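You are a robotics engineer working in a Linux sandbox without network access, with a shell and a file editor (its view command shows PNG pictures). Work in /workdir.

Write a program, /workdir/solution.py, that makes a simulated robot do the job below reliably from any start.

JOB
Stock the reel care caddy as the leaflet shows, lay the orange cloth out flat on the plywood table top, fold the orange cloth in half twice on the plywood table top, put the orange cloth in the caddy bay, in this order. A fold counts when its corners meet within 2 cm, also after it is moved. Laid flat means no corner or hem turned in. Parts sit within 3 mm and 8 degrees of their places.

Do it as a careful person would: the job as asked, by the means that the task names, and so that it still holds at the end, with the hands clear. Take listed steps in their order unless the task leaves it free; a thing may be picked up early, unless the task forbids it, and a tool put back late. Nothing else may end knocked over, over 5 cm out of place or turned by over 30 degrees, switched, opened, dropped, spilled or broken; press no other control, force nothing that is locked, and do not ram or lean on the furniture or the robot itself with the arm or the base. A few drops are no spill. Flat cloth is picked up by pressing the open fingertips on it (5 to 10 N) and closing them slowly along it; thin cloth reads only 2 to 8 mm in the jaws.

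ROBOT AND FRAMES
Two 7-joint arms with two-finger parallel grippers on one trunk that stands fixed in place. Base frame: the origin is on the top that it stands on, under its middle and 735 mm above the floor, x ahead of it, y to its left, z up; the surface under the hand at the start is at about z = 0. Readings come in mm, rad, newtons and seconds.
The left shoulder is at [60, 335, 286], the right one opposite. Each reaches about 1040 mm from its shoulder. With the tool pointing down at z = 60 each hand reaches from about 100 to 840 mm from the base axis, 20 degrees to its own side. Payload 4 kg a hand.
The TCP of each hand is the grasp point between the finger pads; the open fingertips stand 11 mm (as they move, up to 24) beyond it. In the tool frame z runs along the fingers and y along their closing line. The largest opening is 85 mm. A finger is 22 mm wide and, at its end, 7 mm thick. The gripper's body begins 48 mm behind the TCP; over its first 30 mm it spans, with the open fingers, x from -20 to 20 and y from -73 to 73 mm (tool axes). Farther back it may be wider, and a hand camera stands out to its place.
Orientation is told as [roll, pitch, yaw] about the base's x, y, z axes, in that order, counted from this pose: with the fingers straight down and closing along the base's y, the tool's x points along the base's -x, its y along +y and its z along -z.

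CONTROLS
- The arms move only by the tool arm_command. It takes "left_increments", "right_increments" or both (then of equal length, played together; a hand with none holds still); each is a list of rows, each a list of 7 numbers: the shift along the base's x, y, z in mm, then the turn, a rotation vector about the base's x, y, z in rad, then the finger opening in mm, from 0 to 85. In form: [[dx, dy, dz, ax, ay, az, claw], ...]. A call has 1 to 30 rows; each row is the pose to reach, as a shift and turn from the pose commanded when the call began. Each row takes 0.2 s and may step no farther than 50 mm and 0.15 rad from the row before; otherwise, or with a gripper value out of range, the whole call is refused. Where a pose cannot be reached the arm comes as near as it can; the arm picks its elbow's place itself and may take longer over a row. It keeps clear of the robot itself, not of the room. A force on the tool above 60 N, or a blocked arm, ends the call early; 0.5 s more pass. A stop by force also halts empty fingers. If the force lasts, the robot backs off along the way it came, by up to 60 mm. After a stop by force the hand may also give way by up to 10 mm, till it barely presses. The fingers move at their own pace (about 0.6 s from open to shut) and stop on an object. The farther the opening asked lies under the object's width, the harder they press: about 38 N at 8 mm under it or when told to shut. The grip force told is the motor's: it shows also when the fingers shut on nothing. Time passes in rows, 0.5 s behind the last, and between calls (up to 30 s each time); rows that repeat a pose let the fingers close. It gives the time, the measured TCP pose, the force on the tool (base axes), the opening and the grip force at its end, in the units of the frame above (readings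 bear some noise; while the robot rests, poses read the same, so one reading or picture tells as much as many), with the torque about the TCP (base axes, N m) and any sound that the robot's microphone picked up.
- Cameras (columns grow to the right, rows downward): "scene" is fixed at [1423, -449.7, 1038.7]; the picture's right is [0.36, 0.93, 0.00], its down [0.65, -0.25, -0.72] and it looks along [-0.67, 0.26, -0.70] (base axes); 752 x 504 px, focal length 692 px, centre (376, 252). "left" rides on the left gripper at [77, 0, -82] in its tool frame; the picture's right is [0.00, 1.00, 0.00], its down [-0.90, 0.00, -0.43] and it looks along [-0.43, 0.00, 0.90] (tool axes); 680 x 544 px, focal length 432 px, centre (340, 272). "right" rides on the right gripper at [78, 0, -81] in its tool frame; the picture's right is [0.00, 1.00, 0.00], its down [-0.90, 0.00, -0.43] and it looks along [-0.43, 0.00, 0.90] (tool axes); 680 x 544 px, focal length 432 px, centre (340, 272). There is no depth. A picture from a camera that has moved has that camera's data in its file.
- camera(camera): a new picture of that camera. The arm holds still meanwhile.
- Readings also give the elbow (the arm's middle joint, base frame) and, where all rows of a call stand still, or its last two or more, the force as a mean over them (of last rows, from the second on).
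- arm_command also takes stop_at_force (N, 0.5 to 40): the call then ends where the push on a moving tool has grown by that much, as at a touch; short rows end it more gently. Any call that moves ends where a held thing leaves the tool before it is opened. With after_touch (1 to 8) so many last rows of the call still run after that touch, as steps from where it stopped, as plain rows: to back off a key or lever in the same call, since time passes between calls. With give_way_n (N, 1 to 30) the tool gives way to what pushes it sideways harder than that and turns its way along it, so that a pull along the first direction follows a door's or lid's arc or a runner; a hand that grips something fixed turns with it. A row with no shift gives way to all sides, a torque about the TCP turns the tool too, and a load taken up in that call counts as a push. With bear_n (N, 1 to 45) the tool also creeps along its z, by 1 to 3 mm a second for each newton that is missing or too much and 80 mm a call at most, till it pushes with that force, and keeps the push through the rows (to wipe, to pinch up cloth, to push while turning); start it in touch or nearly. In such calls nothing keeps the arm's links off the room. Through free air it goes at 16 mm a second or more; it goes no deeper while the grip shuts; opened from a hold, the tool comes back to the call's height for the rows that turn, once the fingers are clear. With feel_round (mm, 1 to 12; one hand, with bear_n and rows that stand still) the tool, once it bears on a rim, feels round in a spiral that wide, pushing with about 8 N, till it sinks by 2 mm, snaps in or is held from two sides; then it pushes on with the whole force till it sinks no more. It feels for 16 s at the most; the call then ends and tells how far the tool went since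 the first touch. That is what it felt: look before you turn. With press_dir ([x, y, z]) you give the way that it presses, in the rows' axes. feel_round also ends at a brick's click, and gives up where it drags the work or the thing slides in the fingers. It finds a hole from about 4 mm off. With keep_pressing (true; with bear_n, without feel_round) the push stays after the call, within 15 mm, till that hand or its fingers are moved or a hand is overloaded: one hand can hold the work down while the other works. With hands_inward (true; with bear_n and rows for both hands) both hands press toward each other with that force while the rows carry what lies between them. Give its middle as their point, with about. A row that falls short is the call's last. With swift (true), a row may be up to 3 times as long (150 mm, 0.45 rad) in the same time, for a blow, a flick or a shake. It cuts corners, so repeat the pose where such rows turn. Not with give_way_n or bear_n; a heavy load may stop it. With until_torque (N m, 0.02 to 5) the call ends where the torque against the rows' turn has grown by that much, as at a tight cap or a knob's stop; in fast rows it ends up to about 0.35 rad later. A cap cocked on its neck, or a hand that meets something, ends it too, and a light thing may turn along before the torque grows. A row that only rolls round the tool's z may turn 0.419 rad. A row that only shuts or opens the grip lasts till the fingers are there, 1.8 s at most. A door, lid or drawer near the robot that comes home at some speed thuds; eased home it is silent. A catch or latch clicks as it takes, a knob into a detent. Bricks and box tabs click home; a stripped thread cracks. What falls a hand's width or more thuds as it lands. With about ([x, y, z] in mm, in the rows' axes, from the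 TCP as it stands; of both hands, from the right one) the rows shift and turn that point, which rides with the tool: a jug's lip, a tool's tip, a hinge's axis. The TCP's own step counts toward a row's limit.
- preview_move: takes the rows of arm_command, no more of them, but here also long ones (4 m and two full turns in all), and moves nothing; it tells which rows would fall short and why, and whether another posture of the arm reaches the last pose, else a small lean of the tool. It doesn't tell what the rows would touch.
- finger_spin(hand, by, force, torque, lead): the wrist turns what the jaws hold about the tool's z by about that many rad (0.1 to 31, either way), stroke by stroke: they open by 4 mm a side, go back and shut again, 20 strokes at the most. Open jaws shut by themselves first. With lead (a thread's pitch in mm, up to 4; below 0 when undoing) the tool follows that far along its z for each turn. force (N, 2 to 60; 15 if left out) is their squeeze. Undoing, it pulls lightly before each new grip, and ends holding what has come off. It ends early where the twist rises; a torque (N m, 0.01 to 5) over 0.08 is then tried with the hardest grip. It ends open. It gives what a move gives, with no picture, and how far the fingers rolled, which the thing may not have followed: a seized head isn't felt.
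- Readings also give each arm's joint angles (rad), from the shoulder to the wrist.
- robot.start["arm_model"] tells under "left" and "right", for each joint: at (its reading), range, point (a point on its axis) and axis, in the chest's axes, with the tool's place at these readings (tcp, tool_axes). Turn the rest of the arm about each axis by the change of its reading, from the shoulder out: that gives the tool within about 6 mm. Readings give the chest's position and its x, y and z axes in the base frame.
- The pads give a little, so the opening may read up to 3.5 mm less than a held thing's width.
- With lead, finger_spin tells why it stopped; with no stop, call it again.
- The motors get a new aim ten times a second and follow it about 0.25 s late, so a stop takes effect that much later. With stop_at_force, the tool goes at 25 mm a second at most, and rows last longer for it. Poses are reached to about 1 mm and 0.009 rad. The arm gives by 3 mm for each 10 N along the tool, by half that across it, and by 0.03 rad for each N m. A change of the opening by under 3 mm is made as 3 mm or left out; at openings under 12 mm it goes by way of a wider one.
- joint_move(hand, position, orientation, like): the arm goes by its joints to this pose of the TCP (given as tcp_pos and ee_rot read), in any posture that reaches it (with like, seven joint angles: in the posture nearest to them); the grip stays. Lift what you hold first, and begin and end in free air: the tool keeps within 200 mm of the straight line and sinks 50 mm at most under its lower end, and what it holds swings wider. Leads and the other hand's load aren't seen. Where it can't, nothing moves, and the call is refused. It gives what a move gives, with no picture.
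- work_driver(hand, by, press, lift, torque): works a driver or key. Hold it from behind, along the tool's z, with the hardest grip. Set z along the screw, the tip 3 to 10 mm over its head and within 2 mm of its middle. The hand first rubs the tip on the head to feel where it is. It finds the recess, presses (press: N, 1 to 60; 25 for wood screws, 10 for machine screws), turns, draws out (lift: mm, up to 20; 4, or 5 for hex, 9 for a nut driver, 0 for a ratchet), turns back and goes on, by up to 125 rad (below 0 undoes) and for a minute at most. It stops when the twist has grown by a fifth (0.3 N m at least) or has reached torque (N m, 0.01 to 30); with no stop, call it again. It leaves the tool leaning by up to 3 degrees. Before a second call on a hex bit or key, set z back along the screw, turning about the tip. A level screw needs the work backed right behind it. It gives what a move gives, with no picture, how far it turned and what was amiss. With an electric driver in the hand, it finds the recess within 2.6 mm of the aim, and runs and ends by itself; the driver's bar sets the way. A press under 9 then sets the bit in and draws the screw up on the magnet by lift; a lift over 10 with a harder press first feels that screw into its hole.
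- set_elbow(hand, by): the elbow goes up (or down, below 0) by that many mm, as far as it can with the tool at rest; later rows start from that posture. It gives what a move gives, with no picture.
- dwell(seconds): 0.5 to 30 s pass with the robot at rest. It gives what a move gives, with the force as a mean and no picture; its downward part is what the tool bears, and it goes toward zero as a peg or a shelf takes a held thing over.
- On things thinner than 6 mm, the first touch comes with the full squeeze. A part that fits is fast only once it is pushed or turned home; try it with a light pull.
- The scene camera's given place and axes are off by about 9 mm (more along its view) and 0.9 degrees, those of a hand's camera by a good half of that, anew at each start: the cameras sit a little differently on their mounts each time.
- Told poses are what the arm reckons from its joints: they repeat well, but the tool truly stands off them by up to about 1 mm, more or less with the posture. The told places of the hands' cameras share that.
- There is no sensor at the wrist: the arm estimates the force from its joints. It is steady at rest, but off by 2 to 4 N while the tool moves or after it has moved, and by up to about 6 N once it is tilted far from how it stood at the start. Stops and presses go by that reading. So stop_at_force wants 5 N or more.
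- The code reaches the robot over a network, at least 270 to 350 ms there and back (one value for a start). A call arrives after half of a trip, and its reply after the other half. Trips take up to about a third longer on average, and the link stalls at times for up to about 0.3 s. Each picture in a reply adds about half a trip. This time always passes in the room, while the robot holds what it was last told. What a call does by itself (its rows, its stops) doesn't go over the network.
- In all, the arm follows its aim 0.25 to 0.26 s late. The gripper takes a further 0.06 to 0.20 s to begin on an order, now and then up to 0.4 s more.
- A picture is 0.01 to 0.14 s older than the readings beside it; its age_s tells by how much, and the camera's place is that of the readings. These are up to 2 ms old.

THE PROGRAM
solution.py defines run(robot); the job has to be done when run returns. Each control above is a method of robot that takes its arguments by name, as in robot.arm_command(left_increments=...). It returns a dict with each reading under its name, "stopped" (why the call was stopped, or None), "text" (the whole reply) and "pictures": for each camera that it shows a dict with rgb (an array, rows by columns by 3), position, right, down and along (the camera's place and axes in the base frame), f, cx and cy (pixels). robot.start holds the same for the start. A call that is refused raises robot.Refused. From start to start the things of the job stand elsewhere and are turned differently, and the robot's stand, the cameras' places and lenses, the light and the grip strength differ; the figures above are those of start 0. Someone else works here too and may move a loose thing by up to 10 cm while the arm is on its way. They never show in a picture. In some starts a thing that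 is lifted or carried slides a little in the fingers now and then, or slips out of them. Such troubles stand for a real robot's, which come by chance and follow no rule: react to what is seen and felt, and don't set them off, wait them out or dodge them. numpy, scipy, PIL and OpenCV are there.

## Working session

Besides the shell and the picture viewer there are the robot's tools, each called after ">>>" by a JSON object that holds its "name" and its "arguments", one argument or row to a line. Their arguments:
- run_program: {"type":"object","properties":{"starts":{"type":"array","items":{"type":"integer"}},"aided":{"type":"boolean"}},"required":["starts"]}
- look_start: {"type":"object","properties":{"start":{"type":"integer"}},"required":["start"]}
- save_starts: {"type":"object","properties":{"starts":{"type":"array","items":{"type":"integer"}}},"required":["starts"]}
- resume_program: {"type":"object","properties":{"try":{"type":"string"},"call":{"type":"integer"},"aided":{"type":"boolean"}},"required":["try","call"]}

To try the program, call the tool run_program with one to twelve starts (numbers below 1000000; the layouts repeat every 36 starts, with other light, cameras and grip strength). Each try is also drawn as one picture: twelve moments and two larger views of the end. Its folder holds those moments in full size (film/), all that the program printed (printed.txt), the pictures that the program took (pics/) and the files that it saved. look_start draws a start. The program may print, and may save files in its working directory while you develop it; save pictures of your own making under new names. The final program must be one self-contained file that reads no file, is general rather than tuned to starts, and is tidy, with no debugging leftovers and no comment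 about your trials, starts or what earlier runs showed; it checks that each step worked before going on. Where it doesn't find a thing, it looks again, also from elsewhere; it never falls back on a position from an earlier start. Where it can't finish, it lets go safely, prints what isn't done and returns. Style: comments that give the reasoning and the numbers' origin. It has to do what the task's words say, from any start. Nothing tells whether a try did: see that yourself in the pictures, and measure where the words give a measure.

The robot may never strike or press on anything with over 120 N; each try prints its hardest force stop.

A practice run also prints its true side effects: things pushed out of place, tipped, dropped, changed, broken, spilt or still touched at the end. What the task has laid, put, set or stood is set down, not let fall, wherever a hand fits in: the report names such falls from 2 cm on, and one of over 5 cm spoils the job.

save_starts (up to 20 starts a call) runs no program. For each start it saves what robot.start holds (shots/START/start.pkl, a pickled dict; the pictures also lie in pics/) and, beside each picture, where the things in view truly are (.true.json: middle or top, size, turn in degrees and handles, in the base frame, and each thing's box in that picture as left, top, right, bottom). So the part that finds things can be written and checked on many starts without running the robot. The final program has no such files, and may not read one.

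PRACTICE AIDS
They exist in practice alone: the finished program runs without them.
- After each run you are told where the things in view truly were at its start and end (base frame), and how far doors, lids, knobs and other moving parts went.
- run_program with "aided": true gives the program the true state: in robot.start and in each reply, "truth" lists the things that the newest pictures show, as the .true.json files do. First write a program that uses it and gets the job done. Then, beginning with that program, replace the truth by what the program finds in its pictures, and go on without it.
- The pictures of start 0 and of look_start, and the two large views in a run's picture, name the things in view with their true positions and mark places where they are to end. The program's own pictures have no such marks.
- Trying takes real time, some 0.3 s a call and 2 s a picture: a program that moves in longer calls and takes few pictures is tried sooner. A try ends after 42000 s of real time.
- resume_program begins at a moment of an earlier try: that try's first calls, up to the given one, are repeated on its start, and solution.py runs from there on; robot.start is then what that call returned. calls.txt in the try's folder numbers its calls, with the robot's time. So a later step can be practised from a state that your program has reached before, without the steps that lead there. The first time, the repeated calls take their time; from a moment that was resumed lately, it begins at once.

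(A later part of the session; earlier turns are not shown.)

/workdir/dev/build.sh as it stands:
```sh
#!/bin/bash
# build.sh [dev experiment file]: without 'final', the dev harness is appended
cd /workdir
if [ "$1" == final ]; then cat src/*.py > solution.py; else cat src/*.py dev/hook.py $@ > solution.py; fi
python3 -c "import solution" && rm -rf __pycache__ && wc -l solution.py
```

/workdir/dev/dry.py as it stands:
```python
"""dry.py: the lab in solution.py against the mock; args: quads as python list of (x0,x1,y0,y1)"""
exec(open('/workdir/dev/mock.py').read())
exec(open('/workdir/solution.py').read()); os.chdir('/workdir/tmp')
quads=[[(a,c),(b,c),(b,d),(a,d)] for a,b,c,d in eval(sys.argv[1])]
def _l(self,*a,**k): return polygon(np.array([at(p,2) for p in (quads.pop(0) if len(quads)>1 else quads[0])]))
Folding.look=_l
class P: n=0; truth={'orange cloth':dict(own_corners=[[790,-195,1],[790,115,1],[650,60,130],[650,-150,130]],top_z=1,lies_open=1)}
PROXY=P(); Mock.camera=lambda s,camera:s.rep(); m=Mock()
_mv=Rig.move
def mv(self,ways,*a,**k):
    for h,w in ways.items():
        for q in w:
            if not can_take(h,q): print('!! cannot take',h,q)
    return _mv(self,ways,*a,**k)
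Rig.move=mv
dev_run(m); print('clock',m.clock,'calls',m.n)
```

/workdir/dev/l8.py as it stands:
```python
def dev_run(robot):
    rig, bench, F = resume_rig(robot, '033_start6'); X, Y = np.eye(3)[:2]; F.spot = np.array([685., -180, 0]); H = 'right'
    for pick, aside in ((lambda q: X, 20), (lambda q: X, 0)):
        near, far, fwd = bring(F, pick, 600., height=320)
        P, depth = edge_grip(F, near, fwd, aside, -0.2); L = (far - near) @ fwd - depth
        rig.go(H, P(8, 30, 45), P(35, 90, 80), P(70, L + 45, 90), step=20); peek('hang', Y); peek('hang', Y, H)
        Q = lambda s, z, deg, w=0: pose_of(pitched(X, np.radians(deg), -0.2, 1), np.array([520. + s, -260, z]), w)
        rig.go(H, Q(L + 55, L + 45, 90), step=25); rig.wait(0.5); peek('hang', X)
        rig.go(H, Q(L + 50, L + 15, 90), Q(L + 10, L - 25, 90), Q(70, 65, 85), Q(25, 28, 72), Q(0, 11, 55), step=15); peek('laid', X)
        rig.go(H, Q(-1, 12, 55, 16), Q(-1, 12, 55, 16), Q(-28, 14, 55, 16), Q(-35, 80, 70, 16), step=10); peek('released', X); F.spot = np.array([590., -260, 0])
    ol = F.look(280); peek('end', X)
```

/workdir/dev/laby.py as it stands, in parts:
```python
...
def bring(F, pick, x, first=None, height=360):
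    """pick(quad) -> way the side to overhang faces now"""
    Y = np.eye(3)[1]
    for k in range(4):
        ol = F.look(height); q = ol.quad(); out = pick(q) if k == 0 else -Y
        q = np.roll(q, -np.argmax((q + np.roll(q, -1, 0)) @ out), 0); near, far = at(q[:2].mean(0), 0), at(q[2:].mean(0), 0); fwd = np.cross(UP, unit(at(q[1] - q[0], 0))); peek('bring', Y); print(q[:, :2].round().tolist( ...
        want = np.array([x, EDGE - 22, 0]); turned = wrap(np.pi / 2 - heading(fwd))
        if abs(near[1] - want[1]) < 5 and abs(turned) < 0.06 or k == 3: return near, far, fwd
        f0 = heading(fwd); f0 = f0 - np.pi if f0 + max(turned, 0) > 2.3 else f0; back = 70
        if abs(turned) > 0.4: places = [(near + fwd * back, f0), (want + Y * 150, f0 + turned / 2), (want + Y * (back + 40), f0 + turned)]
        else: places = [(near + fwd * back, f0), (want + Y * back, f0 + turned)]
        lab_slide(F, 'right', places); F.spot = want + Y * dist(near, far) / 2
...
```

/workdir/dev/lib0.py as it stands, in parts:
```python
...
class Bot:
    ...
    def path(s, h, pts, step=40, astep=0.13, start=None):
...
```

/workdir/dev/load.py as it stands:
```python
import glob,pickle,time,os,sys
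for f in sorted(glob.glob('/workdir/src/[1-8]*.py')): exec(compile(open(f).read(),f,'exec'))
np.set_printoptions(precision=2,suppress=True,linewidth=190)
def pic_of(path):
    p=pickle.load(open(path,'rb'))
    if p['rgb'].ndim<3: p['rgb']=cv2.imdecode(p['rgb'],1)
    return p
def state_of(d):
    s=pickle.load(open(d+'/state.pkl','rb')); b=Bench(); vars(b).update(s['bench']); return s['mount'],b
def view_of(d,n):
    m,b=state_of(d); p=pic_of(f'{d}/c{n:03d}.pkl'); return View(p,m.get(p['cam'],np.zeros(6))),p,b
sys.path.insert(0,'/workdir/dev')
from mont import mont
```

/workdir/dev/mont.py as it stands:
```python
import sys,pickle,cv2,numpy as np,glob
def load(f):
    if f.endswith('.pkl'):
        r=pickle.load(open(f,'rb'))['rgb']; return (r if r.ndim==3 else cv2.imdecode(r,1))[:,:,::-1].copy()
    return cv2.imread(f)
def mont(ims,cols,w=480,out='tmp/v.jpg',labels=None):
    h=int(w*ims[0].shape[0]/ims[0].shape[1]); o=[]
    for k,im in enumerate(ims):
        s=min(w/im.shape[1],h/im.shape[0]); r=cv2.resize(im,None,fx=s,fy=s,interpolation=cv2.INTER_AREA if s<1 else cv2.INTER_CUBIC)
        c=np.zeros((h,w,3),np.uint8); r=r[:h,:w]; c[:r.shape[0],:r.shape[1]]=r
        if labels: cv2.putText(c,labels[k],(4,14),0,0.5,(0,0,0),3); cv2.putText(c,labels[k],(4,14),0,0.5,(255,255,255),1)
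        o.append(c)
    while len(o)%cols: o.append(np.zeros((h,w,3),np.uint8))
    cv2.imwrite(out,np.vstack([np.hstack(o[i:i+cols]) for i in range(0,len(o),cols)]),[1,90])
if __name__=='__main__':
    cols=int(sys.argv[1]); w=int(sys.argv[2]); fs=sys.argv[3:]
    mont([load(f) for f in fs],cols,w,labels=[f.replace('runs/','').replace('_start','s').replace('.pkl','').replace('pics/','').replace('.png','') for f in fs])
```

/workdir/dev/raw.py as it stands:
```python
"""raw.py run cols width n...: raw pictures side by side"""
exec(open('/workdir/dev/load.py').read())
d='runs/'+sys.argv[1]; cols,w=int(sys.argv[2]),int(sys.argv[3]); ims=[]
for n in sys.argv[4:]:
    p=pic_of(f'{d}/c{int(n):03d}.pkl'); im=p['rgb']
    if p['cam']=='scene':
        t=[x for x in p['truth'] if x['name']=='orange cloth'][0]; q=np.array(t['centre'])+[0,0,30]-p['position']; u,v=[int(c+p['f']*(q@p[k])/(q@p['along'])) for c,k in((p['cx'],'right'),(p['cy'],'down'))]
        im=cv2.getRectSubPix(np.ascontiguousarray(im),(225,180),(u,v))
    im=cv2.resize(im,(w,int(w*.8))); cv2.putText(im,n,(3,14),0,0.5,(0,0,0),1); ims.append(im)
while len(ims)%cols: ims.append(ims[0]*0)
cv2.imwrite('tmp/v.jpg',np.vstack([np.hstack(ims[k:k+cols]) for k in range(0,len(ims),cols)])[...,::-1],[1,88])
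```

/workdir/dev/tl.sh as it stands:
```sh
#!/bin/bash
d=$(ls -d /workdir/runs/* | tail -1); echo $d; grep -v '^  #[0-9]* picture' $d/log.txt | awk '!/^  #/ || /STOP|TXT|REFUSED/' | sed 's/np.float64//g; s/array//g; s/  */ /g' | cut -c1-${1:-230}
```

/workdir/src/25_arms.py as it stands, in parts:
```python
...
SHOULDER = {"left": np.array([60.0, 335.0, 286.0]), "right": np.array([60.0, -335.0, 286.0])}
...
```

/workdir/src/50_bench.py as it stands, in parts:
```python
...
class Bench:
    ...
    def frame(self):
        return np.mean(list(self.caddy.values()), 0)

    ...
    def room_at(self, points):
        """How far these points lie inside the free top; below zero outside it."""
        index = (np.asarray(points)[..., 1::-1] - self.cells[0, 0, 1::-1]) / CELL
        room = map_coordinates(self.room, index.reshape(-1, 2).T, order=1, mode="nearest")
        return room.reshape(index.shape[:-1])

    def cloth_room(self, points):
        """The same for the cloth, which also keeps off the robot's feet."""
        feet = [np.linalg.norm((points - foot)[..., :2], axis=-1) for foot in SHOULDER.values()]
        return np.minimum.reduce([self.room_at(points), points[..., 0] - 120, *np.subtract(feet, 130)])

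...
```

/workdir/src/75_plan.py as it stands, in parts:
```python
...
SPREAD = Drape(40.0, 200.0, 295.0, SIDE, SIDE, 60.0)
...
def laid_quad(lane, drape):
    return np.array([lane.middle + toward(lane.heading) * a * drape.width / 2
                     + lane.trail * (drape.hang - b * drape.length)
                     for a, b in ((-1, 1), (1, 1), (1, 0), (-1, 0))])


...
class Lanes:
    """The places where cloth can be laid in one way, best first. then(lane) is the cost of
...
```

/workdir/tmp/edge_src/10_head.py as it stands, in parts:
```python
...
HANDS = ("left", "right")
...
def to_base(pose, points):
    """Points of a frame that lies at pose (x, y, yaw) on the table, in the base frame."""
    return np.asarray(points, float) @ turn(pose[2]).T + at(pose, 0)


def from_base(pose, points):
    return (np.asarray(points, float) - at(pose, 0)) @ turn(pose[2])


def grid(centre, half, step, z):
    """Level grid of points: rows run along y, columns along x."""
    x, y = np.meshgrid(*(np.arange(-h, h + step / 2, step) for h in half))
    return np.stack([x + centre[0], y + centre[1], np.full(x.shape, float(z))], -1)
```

```bash
cd /workdir; sed -i 's/for pick, aside in ((lambda q: X, 20), (lambda q: X, 0)):/for pick, aside in ((lambda q: -Y, 8), (lambda q: X, -15)):/' dev/l8.py; sed -i 's/if abs(near\[1\] - want\[1\]) < 5 and abs(turned) < 0.06 or k == 3/if abs(near[1] - want[1]) < 6 and abs(turned) < 0.15 or k == 3/' dev/laby.py; dev/build.sh dev/laby.py dev/l8.py; python3 dev/dry.py "[(604,765,-257,-100),(520,680,-419,-262),(520,680,-340,-180),(520,680,-419,-262)]" | grep -v TRUTH | tail -22 | cut -c1-150
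```

```text
2185 solution.py
[[604.0, -256.0], [764.0, -256.0], [764.0, -101.0], [605.0, -101.0]]
slide [[ 684.5  -186.5    18.68    1.57    0.      0.     70.  ]
 [ 600.   -349.     18.68    1.57    0.      0.     70.  ]]
slid to [ 600.   -349.     22.68    1.57    0.      0.     70.  ]
[[520.0, -418.0], [680.0, -418.0], [680.0, -263.0], [520.0, -262.0]]
grip [ 608.   -401.19    0.  ] 17.314637326160316
[[680.0, -340.0], [680.0, -180.0], [520.0, -180.0], [520.0, -340.0]]
slide [[ 610.   -260.     18.68   -0.      0.      0.     70.  ]
 [ 600.   -269.     18.68   -0.79    0.      0.     70.  ]
 [ 600.   -309.     18.68   -1.57    0.      0.     70.  ]]
slid to [ 600.   -309.     22.68   -1.57    0.     -0.     70.  ]
[[520.0, -418.0], [680.0, -418.0], [680.0, -263.0], [520.0, -262.0]]
grip [ 585.   -401.19    0.  ] 17.314637314949724
clock 86.80000000000001 calls 26
```

>>> {"name": "resume_program", "arguments": {
  "try": "040_start6",
  "call": 131,
  "aided": true
}}

```text
start 6: the program ran to its end; ended at 455 s after 65 calls; force stops 0; side effects: none; picture: runs/044_start6/film.png
truly, at the start (base frame, mm): grease jar middle [515.0, -77.0, 32.0], turned 42.0 degrees; polish jar middle [375.0, -77.0, 36.0], turned -42.0 degrees; cleaner bottle middle [445.0, -80.0, 52.0], turned 0.0 degrees; reel oil bottle middle [540.0, 8.0, 49.0], turned 57.0 degrees; swab tube middle [413.0, 6.0, 49.0], turned -19.0 degrees; wax stick middle [350.0, 3.0, 40.0], turned -57.0 degrees; graphite tube middle [477.0, 10.0, 46.0], turned 19.0 degrees; orange cloth middle [926.0, 34.0, 25.0], its own corners [[885.0, -52.0, 20.0], [950.0, -12.0, 3.0], [981.0, -16.0, 15.0], [807.0, 85.0, 1.0]], 24% lying open; plywood table top top [445.0, -2.0, 0.0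], turned 0.0 degrees; caddy bay top [445.0, -28.0, 8.0], turned 0.0 degrees; caddy leaflet middle [471.0, 262.0, 133.0], turned -5.0 degrees; reel care caddy middle [445.0, -2.0, 14.0], turned 0.0 degrees
truly, at the end (base frame, mm): grease jar middle [515.0, -77.0, 32.0], turned 42.0 degrees; polish jar middle [375.0, -77.0, 36.0], turned -42.0 degrees; cleaner bottle middle [445.0, -80.0, 52.0], turned 0.0 degrees; reel oil bottle middle [540.0, 8.0, 49.0], turned 57.0 degrees; swab tube middle [413.0, 6.0, 49.0], turned -19.0 degrees; wax stick middle [350.0, 3.0, 40.0], turned -57.0 degrees; graphite tube middle [477.0, 10.0, 46.0], turned 19.0 degrees; orange cloth middle [579.0, -272.0, 8.0], its own corners [[507.0, -202.0, 4.0], [505.0, -199.0, 3.0], [512.0, -194.0, 1.0], [512.0, -202.0, 6.0]], 24% lying open; plywood table top top [445.0, -2.0, 0.0], turned 0.0 degrees; caddy bay top [445.0, -28.0, 8.0], turned 0.0 degrees; reel care caddy middle [445.0, -2.0, 14.0], turned 0.0 degrees; caddy leaflet middle [471.0, 262.0, 133.0], turned -5.0 degrees
```

```bash
cd /workdir; dev/tl.sh
```

```text
/workdir/runs/044_start6
TRUTH #3 bring gaps [1, 2, 3, 4, 5, 7] x [0, 0, 4, -2] y [0, 0, 1, -1] z [4, 3, 1, 5] at [761.0, -104.0] top 16.0 open 0.27 w [85.2, 85.2]
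[[603.0, -259.0], [765.0, -256.0], [765.0, -101.0], [605.0, -100.0]]
slide [[ 683.06 -187.15 18.68 1.59 0. 0. 70. ]
 [ 600. -349. 18.68 1.57 0. 0. 70. ]]
slid to [ 600.2 -348.1 19.8 1.57 0. -0.01 70. ]
TRUTH #11 bring gaps [1, 3, 3, 4, 4, 7] x [0, -1, 3, -3] y [0, 0, 1, -2] z [4, 3, 1, 5] at [678.0, -266.0] top 16.0 open 0.26 w [85.2, 85.2]
[[518.0, -418.0], [679.0, -417.0], [682.0, -263.0], [523.0, -261.0]]
grip [ 606.64 -401.19 0. ] 16.359015811274098
TRUTH #15 at edge gaps [1, 3, 3, 4, 4, 7] x [0, -1, 3, -3] y [0, 0, 1, -2] z [4, 3, 1, 5] at [678.0, -266.0] top 16.0 open 0.26 w [85.2, 50.4]
TRUTH #17 gripped gaps [2, 4, 5, 5, 5, 9] x [1, 0, 4, -4] y [0, 1, 1, -1] z [5, 3, 1, 6] at [680.0, -271.0] top 24.0 open 0.26 w [85.2, 5.1]
TRUTH #19 hang gaps [4, 6, 8, 9, 12, 14] x [4, -2, -8, 6] y [1, 1, -4, 1] z [48, 47, 51, 51] at [675.0, -338.0] top 205.0 open 0.06 w [85.2, 4.5]
TRUTH #20 hang gaps [5, 6, 7, 10, 11, 14] x [3, -3, -7, 7] y [1, 1, -4, 1] z [48, 47, 51, 51] at [675.0, -336.0] top 205.0 open 0.07 w [85.2, 4.5]
TRUTH #23 hang gaps [4, 6, 7, 10, 12, 13] x [3, -3, -6, 6] y [2, 0, -5, 2] z [47, 46, 51, 50] at [712.0, -328.0] top 205.0 open 0.07 w [85.2, 4.5]
TRUTH #25 laid gaps [3, 3, 5, 13, 13, 17] x [2, 3, -8, 4] y [2, 0, -7, 5] z [4, 2, 1, 5] at [649.0, -333.0] top 29.0 open 0.24 w [85.2, 3.9]
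TRUTH #27 released gaps [2, 2, 4, 14, 14, 15] x [2, 4, -8, 2] y [2, 1, -7, 3] z [3, 1, 1, 5] at [648.0, -333.0] top 16.0 open 0.26 w [85.2, 15.9]
TRUTH #30 bring gaps [2, 2, 4, 14, 14, 15] x [2, 1, -7, 3] y [-2, -4, 8, -2] z [3, 1, 1, 5] at [648.0, -333.0] top 16.0 open 0.26 w [85.2, 85.2]
[[653.0, -340.0], [658.0, -178.0], [501.0, -171.0], [493.0, -327.0]]
slide [[ 585.87 -256.62 18.68 -0.03 0. 0. 70. ]
 [ 600. -269. 18.68 -0.8 0. 0. 70. ]
 [ 600. -309. 18.68 -1.57 0. 0. 70. ]]
slid to [ 600.8 -308.5 19.6 -1.57 0. 0.01 70. ]
TRUTH #38 bring gaps [2, 2, 4, 13, 13, 14] x [-2, -4, 8, -2] y [-2, -1, 7, -3] z [3, 1, 1, 5] at [525.0, -374.0] top 16.0 open 0.26 w [85.2, 85.2]
[[521.0, -378.0], [681.0, -376.0], [683.0, -218.0], [526.0, -214.0]]
slide [[ 600.33 -307.17 18.68 1.58 0. 0. 70. ]
 [ 600. -349. 18.68 1.57 0. 0. 70. ]]
slid to [ 600.9 -346.8 19.8 1.57 0. -0. 70. ]
TRUTH #46 bring gaps [2, 2, 4, 13, 13, 14] x [-2, -4, 8, -2] y [-2, -1, 7, -3] z [3, 1, 1, 5] at [525.0, -412.0] top 16.0 open 0.27 w [85.2, 85.2]
[[520.0, -416.0], [680.0, -416.0], [683.0, -258.0], [527.0, -253.0]]
grip [ 585.03 -401.19 0. ] 14.566287730479843
TRUTH #50 at edge gaps [2, 2, 4, 13, 13, 14] x [-3, -4, 8, -2] y [-2, -1, 7, -3] z [3, 1, 1, 5] at [525.0, -412.0] top 16.0 open 0.27 w [85.2, 50.1]
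TRUTH #52 gripped gaps [2, 2, 4, 13, 15, 15] x [-3, -3, 8, -2] y [-2, -1, 7, -3] z [6, 4, 1, 8] at [526.0, -415.0] top 17.0 open 0.26 w [85.2, 4.5]
TRUTH #54 hang gaps [2, 6, 8, 13, 19, 20] x [4, -2, -8, 6] y [-3, 0, 7, -4] z [202, 200, 190, 202] at [525.0, -324.0] top 203.0 open 0.08 w [85.2, 4.5]
TRUTH #55 hang gaps [2, 5, 7, 13, 18, 20] x [3, -1, -7, 5] y [-3, 0, 7, -4] z [202, 200, 190, 202] at [525.0, -323.0] top 203.0 open 0.09 w [85.2, 4.5]
TRUTH #58 hang gaps [1, 6, 7, 13, 19, 20] x [3, -1, -6, 4] y [-4, 0, 8, -4] z [203, 200, 190, 203] at [726.0, -200.0] top 204.0 open 0.09 w [85.2, 4.5]
TRUTH #60 laid gaps [2, 12, 13, 15, 22, 23] x [2, -6, -1, 4] y [-2, 0, 6, -4] z [24, 13, 4, 25] at [513.0, -200.0] top 25.0 open 0.24 w [85.2, 4.5]
TRUTH #62 released gaps [3, 5, 8, 8, 9, 9] x [-2, -4, 3, 3] y [-3, 0, 5, -3] z [4, 3, 1, 6] at [509.0, -199.0] top 24.0 open 0.24 w [85.2, 16.5]
TRUTH #65 end gaps [3, 5, 8, 8, 9, 9] x [-2, -4, 3, 3] y [-3, 0, 5, -3] z [4, 3, 1, 6] at [509.0, -199.0] top 24.0 open 0.24 w [85.2, 85.2]
```

```bash
cd /workdir; grep -n "picture" runs/044_start6/log.txt | tail -12 | tr '\n' ' '; python3 dev/raw.py 044_start6 4 360 29 45 50 52 55 58 60 64; cp tmp/v.jpg tmp/v1.jpg; grep -v '^  #[0-9]* [0-9]' runs/035_start6/log.txt | cut -c1-200 | head -40
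```

```text
59:  #38 picture scene 71:  #45 picture right 72:  #46 picture scene 79:  #50 picture right 82:  #52 picture right 85:  #54 picture scene 87:  #55 picture right 91:  #58 picture scene 94:  #60 picture scene 97:  #62 picture scene 100:  #64 picture right 101:  #65 picture scene   #2 picture right
  #4 picture right
  #5 picture scene
TRUTH #5 flat         gaps [297, 307, 310, 314, 425, 442] x [153, 153, -161, -144] y [-155, 152, 157, -153] z [11, 10, 1, 1] at [767.0, -72.0] top 15.0 open 0.96 w [85.2, 84.9]
[[ 615.28 -218.6     2.  ]
 [ 923.65 -229.67    2.  ]
 [ 922.43   80.65    2.  ]
 [ 613.43   88.24    2.  ]]
NOTE layfold 2.7353278771435843 {'left': array([899.42,  53.56,  24.65,   0.  ,   0.73,   0.  ,  40.  ]), 'right': array([ 903.33, -202.75,   25.27,    0.  ,    0.61,    0.  ,   40.  ])} [ 923.65 -229
  #11 picture scene
TRUTH #11 pinched      gaps [247, 306, 308, 314, 408, 421] x [154, 151, -155, -151] y [-126, 121, 160, -154] z [1, 1, 1, 1] at [769.0, -71.0] top 21.0 open 0.93 w [2.7, 2.7]
offs (np.float64(-0.41666769747585464), np.float64(10.804353584744593), -3.1395957382161743) 218.81770104642555
  #14 picture scene
TRUTH #14 hang         gaps [225, 259, 264, 298, 365, 371] x [16, 13, -14, -15] y [-117, 108, 153, -145] z [311, 312, 58, 50] at [889.0, -34.0] top 342.0 open 0.18 w [2.7, 2.7]
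  #16 picture left
TRUTH #16 lower        gaps [146, 149, 227, 296, 310, 310] x [-42, -42, 40, 45] y [-118, 109, 160, -150] z [115, 117, 3, 1] at [699.0, -34.0] top 147.0 open 0.48 w [2.7, 2.7]
  #17 picture right
TRUTH #17 lower        gaps [146, 149, 228, 296, 310, 311] x [-42, -42, 40, 45] y [-119, 109, 160, -150] z [115, 117, 3, 1] at [699.0, -34.0] top 147.0 open 0.48 w [2.7, 2.7]
low [[ 744. -184.    1.]
 [ 739.  126.    3.]] 310.0467706653304
  #19 picture scene
TRUTH #19 laid         gaps [33, 35, 246, 279, 281, 314] x [1, -1, -1, 2] y [-122, 124, 156, -158] z [3, 4, 4, 1] at [741.0, -28.0] top 28.0 open 0.5 w [2.7, 2.7]
  #24 picture right
  #26 picture right
  #27 picture scene
TRUTH #27 fold1        gaps [3, 8, 310, 313, 317, 320] x [2, -2, -3, 3] y [-159, 154, 161, -156] z [2, 6, 2, 1] at [742.0, -27.0] top 14.0 open 0.5 w [85.2, 85.2]
[7.63 2.3  9.69 4.62 0.12]
strip [[584.0, 130.0], [590.0, -188.0], [747.0, -186.0], [743.0, 133.0]]
NOTE pinch2 [666.11 -27.79  12.     0.02   0.     0.    85.  ]
  #33 picture scene
TRUTH #33 pinched2     gaps [2, 14, 224, 224, 238, 238] x [6, -5, -6, 6] y [-116, 108, 122, -116] z [3, 6, 2, 1] at [747.0, -26.0] top 47.0 open 0.39 w [85.2, 3.9]
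  #37 picture scene
TRUTH #37 hang         gaps [16, 57, 65, 66, 106, 114] x [60, -38, -42, 18] y [-28, 14, 20, -6] z [76, 69, 54, 42] at [752.0, -352.0] top 202.0 open 0.11 w [85.2, 3.9]
  #39 picture scene
TRUTH #39 plain        gaps [16, 20, 23, 25, 36, 36] x [-6, -17, 3, 19] y [18, -5, -4, -9] z [1, 1, 1, 1] at [772.0, -227.0] top 48.0 open 0.22 w [85.2, 3.9]
  #42 picture scene
TRUTH #42 hang         gaps [15, 46, 52, 63, 95, 95] x [53, -31, -26, 4] y [-29, 17, 22, -9] z [-57, -62, -76, -92] at [508.0, -471.0] top 72.0 open 0.11 w [85.2, 3.9]
  #44 picture scene
TRUTH #44 comb         gaps [14, 15, 27, 56, 67, 70] x [8, -16, -1, 9] y [-47, 19, 19, 9] z [11, 1, 1, 3] at [501.0, -346.0] top 53.0 open 0.21 w [85.2, 3.9]
  #48 picture scene
```

View /workdir/tmp/v1.jpg

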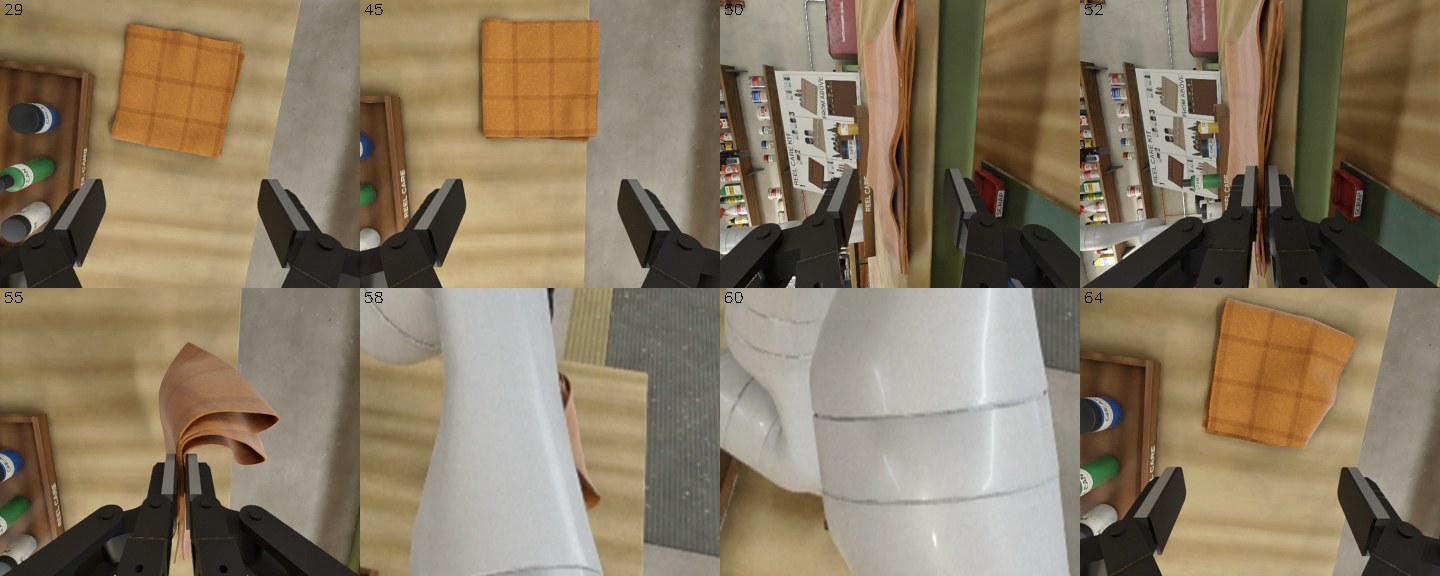

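```bash
cd /workdir; python3 dev/raw.py 035_start6 3 480 16 17 14 11 19 26; cat tmp/edge_src/77_edge.py; diff tmp/edge_src/50_bench.py src/50_bench.py
```

```text
# -------------------------------------------------------- taking the cloth by its faces

# A pinch from above shifts folded layers against each other by 10 mm and more. So the folded
# cloth is slid till a hem juts over the table's edge, and taken there between the flat pads.
# Its four corners are listed counterclockwise, beginning with the two of that hem.
DEPTH = 28.0                    # of the pads' 37 mm, this much takes the hem
TAKING = np.radians(60)         # lean of the fingers as they take it
LAYING = np.radians([40, 30, 20, 10])   # and as they lay it: the most that the arm can do


def axis_of(quad):
    """The way from the hem into the cloth."""
    return unit(at(quad[2] + quad[3] - quad[0] - quad[1], 0))


def hem_first(quad, outward):
    return np.roll(quad, -np.argmax((quad + np.roll(quad, -1, 0)) @ outward), 0)


def moved(quad, shift, angle):
    middle = at(quad.mean(0), 0)
    return (quad - middle) @ turn(angle).T + middle + shift


def clamp(hand, point, axis, lean, opening=0.0):
    """The fingertips at the point, closing along the axis and leaning toward it."""
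    facing = heading(outward(hand, point))
    return tips_at(point, facing + wrap(heading(axis) + np.pi / 2 - facing, np.pi), axis * lean, opening)


def taking(hand, tip, axis):
    """Poses from above, round the hem, and onto it."""
    return [clamp(hand, tip - axis * back + UP * up, axis, lean, 70) for back, up, lean in
            ((50, 120, TAKING / 2), (55, 25, TAKING), (40, 0, TAKING), (0, 0, TAKING))]


def folding_over(hand, tip, axis, goal, lean):
    """Poses that bring the held hem up, over the fold and down to the goal. The way is a roof of
    45 degrees, on which the cloth hangs slack, so that what lies on the table stays there."""
    span = dist(tip[:2], goal[:2])
    return [clamp(hand, tip + (goal - tip) * [share, share, 0] + UP * up, axis, tilt) for share, up, tilt in
            ((0.06, 0.16 * span, 0.8), (0.3, 0.42 * span, 0.3), (0.5, 0.52 * span, 0),
             (0.72, 0.42 * span, 0), (0.92, 0.22 * span, -0.7 * lean), (1, 32 - 20 * lean, -lean))]


def all_workable(bench, hand, poses):
    return all(workable(bench, {hand: pose}, 4) for pose in poses)


def overhangs(bench, length, then):
    """(cost, hand, quad) of places where cloth of that length can be taken at the table's edge;
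    then(hand, quad) is the cost of going on from there."""
    middle, inward = bench.edge
    places = []
    for along, askew, hand in itertools.product(np.arange(-600, 601, 25), np.radians(np.arange(-40, 41, 10)), HANDS):
        # The pad is 22 mm wide; its nearer corner stays 5 mm off the table.
        tip = middle + np.cross(inward, UP) * along - inward * (5 + 11 * abs(np.sin(askew)))
        quad = to_base([*tip[:2], heading(inward) + askew],
                       [[s - DEPTH, t * SIDE / 4, 0] for s, t in ((0, 1), (0, -1), (length, -1), (length, 1))])
        if bench.off_caddy(border_of(quad, 10)).min() < 20 or bench.cloth_room(quad[2:]).min() < 15:
            continue
        poses = taking(hand, tip, axis_of(quad))
        if all_workable(bench, hand, poses):
            strain = max(dist(pose[:3] - WRIST_BACK * axes_of(pose)[:, 2], SHOULDER[hand]) for pose in poses)
            places.append((2 * askew ** 2 + max(strain - 660, 0) / 100 + then(hand, quad), hand, quad))
    return [place for place in cheapest(places, 12) if place[0] < np.inf]


def laying_lean(bench, hand, quad):
    """The most that the hand can lean as it folds this cloth over; None if it can't."""
    axis = axis_of(quad)
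    tip, goal = (quad[0] + quad[1]) / 2 + axis * DEPTH, (quad[2] + quad[3]) / 2 - axis * DEPTH
    return next((lean for lean in LAYING if all_workable(
        bench, hand, folding_over(hand, tip, axis, goal + 15 * axis, lean))), None)


def slide_ways(bench, quad, target):
    """(cost, (shift, turn) steps) that bring the cloth to the target, round the caddy."""
    shift = at(target.mean(0) - quad.mean(0), 0)
    least = wrap(heading(axis_of(target)) - heading(axis_of(quad)))
    angles = {least, least - 2 * np.pi * np.sign(least) * (abs(least) > 2.4)}
    for angle, late, bow in itertools.product(angles, (1, 3, 0.5), (0, -40, 40, -80, 80)):
        steps = [(shift * t + np.cross(UP, unit(shift)) * bow * 4 * t * (1 - t), angle * t ** late)
                 for t in np.linspace(0, 1, 11)]
        quads = np.array([moved(quad, *step) for step in steps[1:]])
        # It keeps off the caddy, and well over half of it on the table.
        if (bench.off_caddy(border_of(quads.transpose(1, 0, 2), 8)).min() > 12
                and ((quads.mean(1) - bench.edge[0]) @ bench.edge[1]).min() > 35):
            yield np.linalg.norm(shift) / 400 + 0.15 * abs(angle) + 0.1 * (late != 1) + abs(bow) / 300, steps


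def slide_plan(bench, quad, target):
    """(cost, hand, poses) to slide the cloth there under two pressing fingertips, or None."""
    spot = at(quad.mean(0), 0)
    for cost, steps in cheapest(slide_ways(bench, quad, target), 3):
        for lean in (0, 0.2, 0.4, 0.6):
            plans = []
            for hand, facing in itertools.product(HANDS, np.radians(np.arange(-160, 161, 20))):
                poses = (touching(spot + shift + turn(angle) @ axis_of(quad) * 10, facing + angle,
                                  toward(facing + angle) * lean, 60) for shift, angle in steps)
                poses = list(itertools.takewhile(lambda pose: workable(bench, {hand: pose}), poses))
                if len(poses) == len(steps):
                    twist = max(abs(wrap(pose[3] - heading(outward(hand, pose)))) for pose in poses)
                    plans.append((cost + 2 * lean + 0.1 * twist, hand, poses))
            if plans:
                return cheapest(plans)[0]
    return None


def into_bay(bench, hand):
    """(cost, poses) that lay the hanging cloth in the bay, its fold first; cheapest first."""
    caddy, hang, plans = bench.frame(), SIDE / 2 - DEPTH, []
    for quarter, lean in itertools.product(range(4), LAYING):
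        trail, spare = toward(caddy[2] + quarter * np.pi / 2), BAY_HALF[quarter % 2] - SIDE / 4
        # The fold comes down 20 mm inside one wall and is dragged off it.
        first = to_base(caddy, at(BAY_MIDDLE, BAY_Z)) + trail * (BAY_HALF[quarter % 2] - 20)
        drag = min(spare * 2 - 38, 45)
        poses = [clamp(hand, first - trail * back + UP * up, trail, tilt * lean) for back, up, tilt in
                 ((0, hang + 45, 0), (10, hang + 8, 0.3), (35 + drag / 2, hang - 30, 0.6),
                  (hang - 20 + drag, 45, 1), (hang + drag, 18, 1))]
        # The shut fingers and their links clear the wall that they lean over.
        walls = [[changed(pose, by=UP * 20) for pose in poses[-1:]], poses[:-1]]
        if all_workable(bench, hand, walls[0] + walls[1]) and abs(np.diff(np.unwrap([pose[3] for pose in poses]))).max() < 1:
            plans.append(((LAYING[0] - lean) * 2 - drag / 45, poses))
    return cheapest(plans)


12a13
> TWIST = 2.65            # of the camera from the far side; the last joint allows 3.05
30c31
<                 and abs(wrap(pose[3] - heading(outward(hand, pose)))) < 2.0)
---
>                 and abs(wrap(pose[3] - heading(outward(hand, pose)))) < TWIST)
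34c35
<     """Centres and radii of balls that enclose the hand and the forearm."""
---
>     """Centres and radii of balls that enclose the hand and the forearm, out to the elbow."""
36,37c37,38
<     forearm = centres[-1] + np.outer([0.3, 0.6, 0.9], forearm_of(hand, centres[-1]))
<     return np.vstack([centres, forearm]), np.append(HAND_BALLS[:, 3], [55.0] * 3)
---
>     forearm = centres[-1] + np.outer([0.25, 0.5, 0.75, 1], forearm_of(hand, centres[-1]))
>     return np.vstack([centres, forearm]), np.append(HAND_BALLS[:, 3], [55.0] * 4)
42c43,48
<     (a, ra), (b, rb) = (arm_balls(hand, poses[hand]) for hand in HANDS)
---
>     def whole_arm(hand):
>         centres, radii = arm_balls(hand, poses[hand])
>         upper = centres[-1] + np.outer([0.2, 0.4, 0.6, 0.8, 1], SHOULDER[hand] - centres[-1])
>         return np.vstack([centres, upper]), np.append(radii, [65.0] * 5)
> 
>     (a, ra), (b, rb) = map(whole_arm, HANDS)
59d64
<         self.edge = None      # a point on the table's edge in front of the bay, and the way in
85,103d89
< 
<     def find_edge(self, hand, view):
<         """Fit a line to the table's edge in front of the bay; False if it doesn't show."""
<         rays = to_base(self.frame(), grid((200, -400), (400, 200), 1, 0).transpose(1, 0, 2)[::15])
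<         pixels = view.project(rays)
<         tones = view.sample(view.tones(self.white[hand]), pixels)
<         warm = tones[..., 0] + tones[..., 1]
<         plywood = np.percentile(warm[view.sees(pixels) & (self.room_at(rays) > 20)], 30)
<         # Capped at the plywood's warmth, so that a hem of the cloth makes no step.
<         rise = gaussian_filter1d(np.minimum(warm, plywood), 3, axis=1, order=1)
<         rise *= ~maximum_filter1d(~view.sees(pixels), 25, axis=1)
<         marks = rays[np.arange(len(rays)), rise.argmax(1)][rise.max(1) > 0.008]
<         if len(marks) < 15:
<             return False
<         near = max((np.abs(np.cross(marks - a, unit(b - a))[:, 2]) < 2
<                     for a, b in itertools.combinations(marks, 2)), key=np.sum)
<         middle, along, _ = fit_line(marks[near])
<         self.edge = middle, np.cross(UP, along)
<         return near.sum() > 12 and along @ toward(self.frame()[2]) > 0.95
```

View /workdir/tmp/v.jpg

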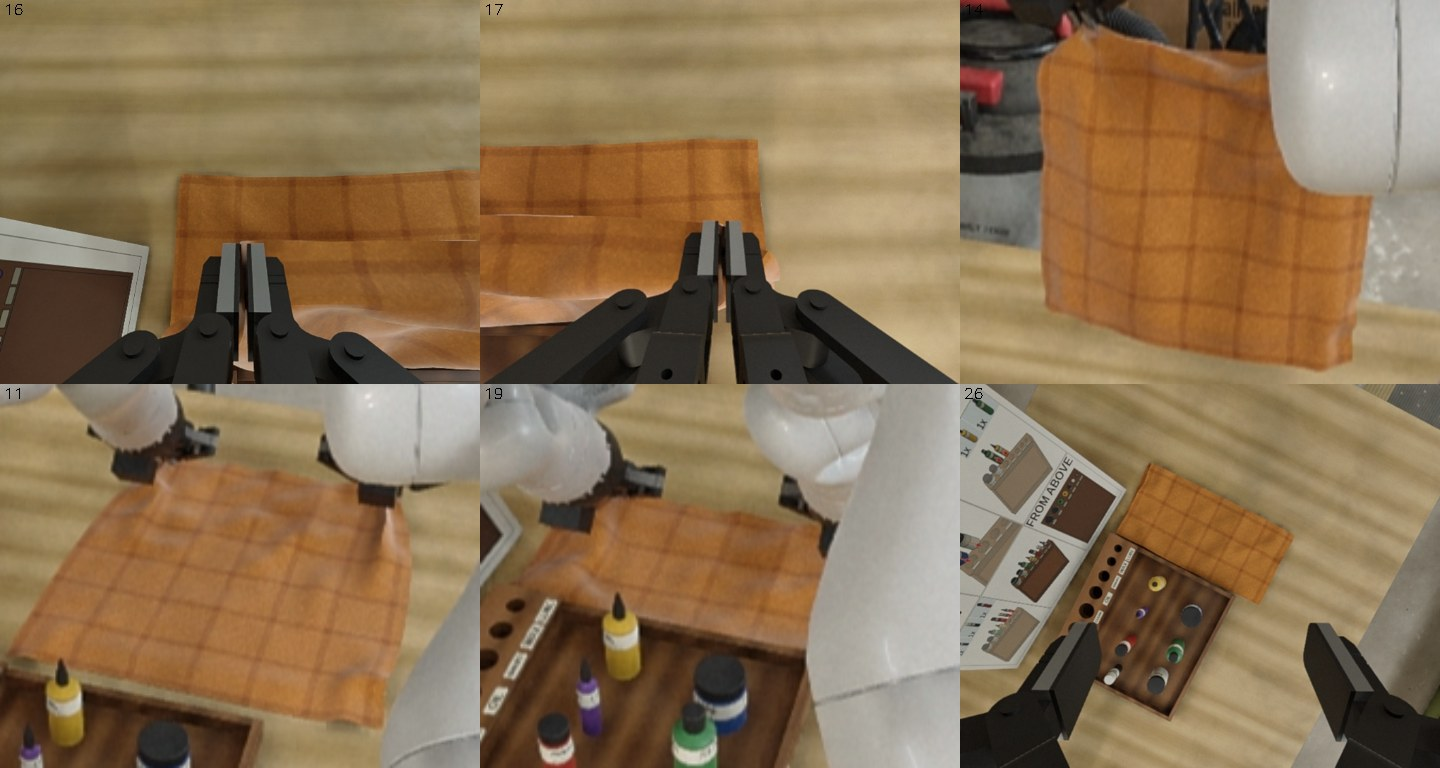

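```bash
cd /workdir; ls runs | grep -E '^03[0-3]' | tr '\n' ' '; cat dev/x7.py; cat > dev/maps.py <<'E'
exec(open('/workdir/dev/load.py').read())
S=0.42
def canvas(b):
    cells=to_base(b.frame(),grid((0,0),(700,480),1/S,0)); r=b.room_at(cells); im=np.full(r.shape+(3,),120,np.uint8); im[r>0]=(200,225,235); im[b.cloth_room(cells)>0]=(225,245,255)
    for h,c in zip(HANDS,((255,0,0),(0,0,255))):
        for rad in (60,720,900): cv2.circle(im,px(b,SHOULDER[h]),int(rad*S),c,1)
    poly(b,im,to_base(b.frame(),[[b.leaflet[0],b.leaflet[2],0],[b.leaflet[1],b.leaflet[2],0]]),(0,150,0),2)
    return im
def px(b,p): q=from_base(b.frame(),p); return int((q[0]+700)*S),int((q[1]+480)*S)
def poly(b,im,q,c,w=1): cv2.polylines(im,[np.array([px(b,p) for p in q])],True,c,w)
def show(ims,cols=2):
    while len(ims)%cols: ims.append(ims[0]*0)
    cv2.imwrite('tmp/v.jpg',np.vstack([np.hstack([i[::-1] for i in ims[k:k+cols]]) for k in range(0,len(ims),cols)]),[1,88])
E
cat > tmp/t1.py <<'E'
exec(open('/workdir/dev/maps.py').read())
seen={}
for d in sorted(glob.glob('runs/03[0-3]*')):
    if os.path.exists(d+'/state.pkl'):
        m,b=state_of(d); seen.setdefault((int(round(b.frame()[0],-1)),),d); print(d,b.frame(),np.round(b.leaflet))
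E
python3 tmp/t1.py | tail -26
```

```text
030_start24 031_start24 032_start24 033_start0 033_start1 033_start15 033_start2 033_start24 033_start3 033_start31 033_start33 033_start4 033_start5 033_start6 033_start7 import json
def ev(kind, **k):
    print('EV', json.dumps(dict(kind=kind, n=PROXY.n, t=round(RIG.read['clock']), **k), default=lambda x: np.round(x, 2).tolist()))
def cloth_now():
    t = PROXY.truth.get('orange cloth') or {}
    return dict(own=t.get('own_corners'), open=t.get('lies_open'), top=t.get('top_z'))
def own(): return np.array(cloth_now()['own'])
def quick_start(robot, run='009'):
    start = int(os.getcwd().split('start')[-1]); rig = Rig(robot); bench = load_state(rig, f'/workdir/runs/{run}_start{start}/state.pkl'); save_state(rig, bench)
    rig.move({hand: [changed(rig.pose(hand), z=450)] for hand in HANDS})
    for hand in HANDS: rig.unwind(hand)
    return start, rig, bench
class TimeUp(Exception): pass
LIMIT = 540
_look = Folding.look
def look(self, *a, **k):
    ol = _look(self, *a, **k); ev('look', area=ol.area / SIDE ** 2, quad=ol.quad()[:, :2], **cloth_now()); return ol
Folding.look = look
_spread = Folding.spread
def spread(self, outline, flip):
    if RIG.read['clock'] > LIMIT - 110: raise TimeUp()
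    ev('spread', flip=flip, offset=V['offset']); _spread(self, outline, flip)
Folding.spread = spread
def bonus(a, b):
    D = [np.linalg.norm(own()[:, :2] - c.point[:2], axis=1) for c in (a, b)]; t = [max(0, 1 - d.min() / 35) for d in D]
    return 0.8 * sum(t) + 0.8 * min(t) * ((D[0].argmin() - D[1].argmin()) % 2 * 2 - 1)
def truly_flat():
    o = own(); return np.linalg.norm(o - np.roll(o, 1, 0), axis=1).min() > 288 and cloth_now()['open'] >= 0.945 and o[:, 2].max() < 19
_tidy = Folding.tidy
def tidy(self, outline):
    if truly_flat(): return outline
    if RIG.read['clock'] > LIMIT - 110: raise TimeUp()
    r = _tidy(self, outline); ev('tidied', says=bool(r), truly=bool(truly_flat())); return r
Folding.tidy = tidy
def lay(self, hold, way, lane, drape):
    self.carry(hold, way[:-4])
    if drape == SPREAD: self.rig.wait(0.5)
    else:
        for h in hold.hands: self.rig.look(h)
        ev('hang', trail=lane.trail, w=[RIG.width(h) for h in hold.hands], **cloth_now())
    self.carry(hold, way[-4:], step=18)
    self.spot, self.lane = laid_quad(lane, drape).mean(0), lane
Folding.lay = lay
def report(F, tag, size=(SIDE / 2, SIDE / 2), height=280):
    ol = F.look(height); ev(tag, excess=ol.excess(*size), trail=F.lane.trail, **cloth_now()); return ol
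def jog(F, ol, kind):
    rig, bench, quad = F.rig, F.bench, ol.quad(); k = np.linalg.norm(quad - own().mean(0), axis=1).argmin(); O = at(quad[k], 0)
    d = unit(unit(quad[k - 1] - quad[k]) + unit(quad[(k + 1) % 4] - quad[k])); options = []; gather = 'gather' in kind
    first, last = O - d * 6, O + d * (30 if gather else 25)
    for hand, back, lean in itertools.product(HANDS, (0, np.pi), (0.05, 0.2, 0.35, 0.5, -0.1)):
        a, b = (touching(p - UP, heading(d) + back, -d * lean, w) for p, w in ((first, 64), (last, 0 if gather else 22)))
        if not all(workable(bench, {hand: changed(q, by=UP * up)}, 2) for q in (a, b) for up in (0, 50)): continue
        cost = abs(lean - 0.1) + (lean < 0) + 0.05 * abs(wrap(a[3] - heading(outward(hand, O))))
        if 'H' not in kind: options.append((cost, hand, a, b, None)); continue
        o = other(hand); spot = O + d * 135
        for way, l, tw in itertools.product(np.radians(np.arange(0, 360, 30)), (0.2, 0.4, 0.6, 0.75), (0, -1.2, 1.2)):
            h = touching(at(spot, 4), heading(outward(o, spot)) + tw, toward(way) * l, 0)
            if toward(way) @ d < 0.3 and workable(bench, {hand: b, o: h}, 2) and gap_between({hand: a, o: h}) > 6: options.append((cost + l + 0.05 * abs(tw), hand, a, b, h))
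    if not options: print('NOTE no jog', kind); return False
    _, hand, a, b, h = cheapest(options)[0]; print('NOTE jog', kind, hand, a, b, h); poses = {hand: a}
    if h is not None: poses[other(hand)] = h
    hover = {k: reaching(k, changed(p, by=70 * UP)) for k, p in poses.items()}
    if not travel_both(rig, bench, {k: hover.get(k, parking(k)) for k in HANDS}): print('NOTE no travel'); return False
    rig.move({k: [changed(p, by=20 * UP), changed(p, by=10 * UP), changed(p, by=4 * UP)] for k, p in poses.items()})
    F.bear({k: (b[6], at(last - first, 0)) if k == hand else (0, np.zeros(3)) for k in poses}, 5, 9); print('NOTE jog width', rig.width(hand))
    rig.go(hand, changed(rig.pose(hand), opening=30, by=6 * UP), changed(rig.pose(hand), opening=30, by=8 * UP - 6 * d), changed(rig.pose(hand), opening=30, by=12 * UP - 25 * d), step=15)
    rig.move({k: [reaching(k, changed(rig.pose(k), by=80 * UP))] for k in poses}); return True
def transfer(F, ol, kind):
    rig, bench, quad, trail = F.rig, F.bench, ol.quad(), F.lane.trail
    a, b = sorted(quad, key=lambda c: c @ trail)[:2]; along = unit(at(b - a, 0)); across = np.cross(along, UP); across *= np.sign(across @ trail); mid = at((a + b) / 2, 0) + across * 20
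    if '2' in kind: grips = list(itertools.islice(pinch_pairs(bench, [[Spot(0, mid + along * s * 54, heading(across))] for s in (-1, 1)], 70), 4))
    else: grips = [(c, {h: p}) for h in HANDS for c, p in pinch_poses(bench, h, [Spot(0, mid, heading(across))], 70)[:3]]
    plans = []; L = F.lanes[SECOND_FOLD]
    for cost, poses in grips:
        hold = Hold(poses); side = np.sign(across @ toward(hold.heading + np.pi / 2))
        extra, lane, way = L.best(hold, lambda lane: 20 * (side * (lane.trail @ toward(lane.heading + np.pi / 2)) < 0))
        plans += [(cost + extra, poses, lane, way)] * bool(lane)
    if not plans: print('NOTE no transfer', kind); return False
    cost, poses, lane, way = cheapest(plans)[0]; print('NOTE transfer', kind, round(cost, 1), [q.round(2).tolist() for q in poses.values()], lane)
    hover = {k: reaching(k, changed(p, by=70 * UP)) for k, p in poses.items()}
    if not travel_both(rig, bench, {k: hover.get(k, parking(k)) for k in HANDS}): print('NOTE no travel'); return False
    up = 7 * UP
    def shut(p, w): q = changed(p, opening=w); return changed(q, by=up + UP * (tip_drop(q) - tip_drop(p)))
    rig.move({k: [changed(p, by=25 * UP), shut(p, 70)] + [shut(p, w) for w in (60, 50, 40, 30, 20, 10, 0, 0)] for k, p in poses.items()})
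    hold = Hold({k: rig.pose(k) for k in poses}); print('NOTE grip', [rig.width(k) for k in poses])
    if not all(map(F.holding, poses)): F.withdraw(poses, 50); return False
    F.lay(hold, way, lane, SECOND_FOLD); F.withdraw(poses, 42, -12 * lane.trail); return True
def stock_test(robot):
    rig = Rig(robot); bench = survey(rig); Stocking(rig, bench).stock()
    for hand in HANDS: park(rig, bench, hand)
def dev_run(robot):
    global RIG
    if int(os.getcwd().split('start')[-1]) >= 36: return stock_test(robot)
    start, rig, bench = quick_start(robot); RIG = rig; k = [0, 1, 2, 3, 4, 5, 6, 7, 15, 24, 31, 33].index(start)
    F = Folding(rig, bench); V.update(bonus=bonus, offset=(28, 54)[k % 2], first=(40.0, 70.0)[k // 2 % 2])
    ops = (['notchH', 'T1', 'notch', 'T2', 'gatherH', 'T1'], ['T2', 'notchH', 'T1', 'gatherH', 'T2', 'notch'], ['T1', 'notch', 'T2', 'notchH', 'T1', 'gatherH'])[k % 3]
    try:
        for cycle in range(3):
            ev('cycle', offset=V['offset'], first=V['first']); ol = F.flatten(); ev('flat')
            if not F.fold(ol, FIRST_FOLD): print('NOTE no fold1'); continue
            ol = report(F, 'fold1', (SIDE, SIDE / 2), 360)
            if np.abs(ol.excess(SIDE, SIDE / 2)).max() > 40 or not F.fold(ol, SECOND_FOLD): print('NOTE no fold2'); continue
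            ol = report(F, 'fold2')
            for op in ops:
                if RIG.read['clock'] > LIMIT - 20 or np.ptp(own(), axis=0).max() > 90: break
                if (transfer if op[0] == 'T' else jog)(F, ol, op): ol = report(F, op)
            if RIG.read['clock'] > LIMIT - 250: break
    except TimeUp: pass
runs/030_start24 [394.69  -3.15   0.  ] [-400.  210.  165.]
runs/031_start24 [394.69  -3.15   0.  ] [-400.  210.  165.]
runs/032_start24 [394.69  -3.15   0.  ] [-400.  210.  165.]
runs/033_start0 [445.07  -2.46   0.  ] [-400.  180.  155.]
runs/033_start1 [ 313.51 -102.84   -0.79] [-400.  170.  135.]
runs/033_start15 [ 313.28 -104.03   -0.79] [-400.  170.  135.]
runs/033_start2 [444.99  -2.54  -0.  ] [-400.  240.  170.]
runs/033_start24 [394.69  -3.15   0.  ] [-400.  210.  165.]
runs/033_start3 [444.57  -2.92  -0.  ] [-195.  225.  135.]
runs/033_start31 [ 276.51 -209.03   -0.79] [-240.  100.  155.]
runs/033_start33 [ 277.58 -209.1    -0.78] [-225.  115.  165.]
runs/033_start4 [444.18  -1.7   -0.  ] [-400.  245.  160.]
runs/033_start5 [394.27  -2.53   0.  ] [-400.  230.  145.]
runs/033_start6 [445.13  -2.75  -0.  ] [-400.  230.  160.]
runs/033_start7 [444.78  -1.59   0.  ] [-400.  170.  165.]
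```

```bash
cd /workdir; cat > tmp/t1.py <<'E'
exec(open('/workdir/dev/maps.py').read())
ims=[]
for s in (6,5,15,31):
    m,b=state_of(f'runs/033_start{s}'); im=canvas(b); L=Lanes(b,SPREAD,lambda l:0)
    print(s,[(round(c,1),int(np.degrees(l.heading))) for c,l in L.all[:30:3]])
    for (c,l),col in zip([L.all[0],L.all[8],L.all[20]],((0,100,255),(0,200,0),(200,0,200))):
        q=laid_quad(l,SPREAD); poly(b,im,q,col); cv2.circle(im,px(b,l.middle),4,col,-1)
    ims.append(im)
show(ims)
E
python3 tmp/t1.py
```

```text
6 [(np.float64(5.2), -90), (np.float64(5.3), -90), (np.float64(5.4), -14), (np.float64(5.4), -14), (np.float64(5.5), -90), (np.float64(5.5), -14), (np.float64(5.6), 0), (np.float64(5.7), 0), (np.float64(5.7), -29), (np.float64(5.7), 0)]
5 [(np.float64(3.2), -14), (np.float64(3.3), -90), (np.float64(3.4), -90), (np.float64(3.5), -90), (np.float64(3.6), -14), (np.float64(3.6), -14), (np.float64(3.7), 0), (np.float64(3.8), 0), (np.float64(3.8), 0), (np.float64(3.9), 0)]
15 [(np.float64(1.6), -45), (np.float64(1.8), -45), (np.float64(1.9), -45), (np.float64(2.2), -45), (np.float64(2.4), -59), (np.float64(2.4), -45), (np.float64(2.5), -59), (np.float64(2.5), -45), (np.float64(2.6), -59), (np.float64(2.6), -59)]
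31 [(np.float64(2.7), -45), (np.float64(2.9), -45), (np.float64(3.1), -45), (np.float64(3.4), -45), (np.float64(3.6), -59), (np.float64(3.7), -45), (np.float64(3.8), -45), (np.float64(3.9), -45), (np.float64(3.9), -59), (np.float64(4.0), -45)]
```

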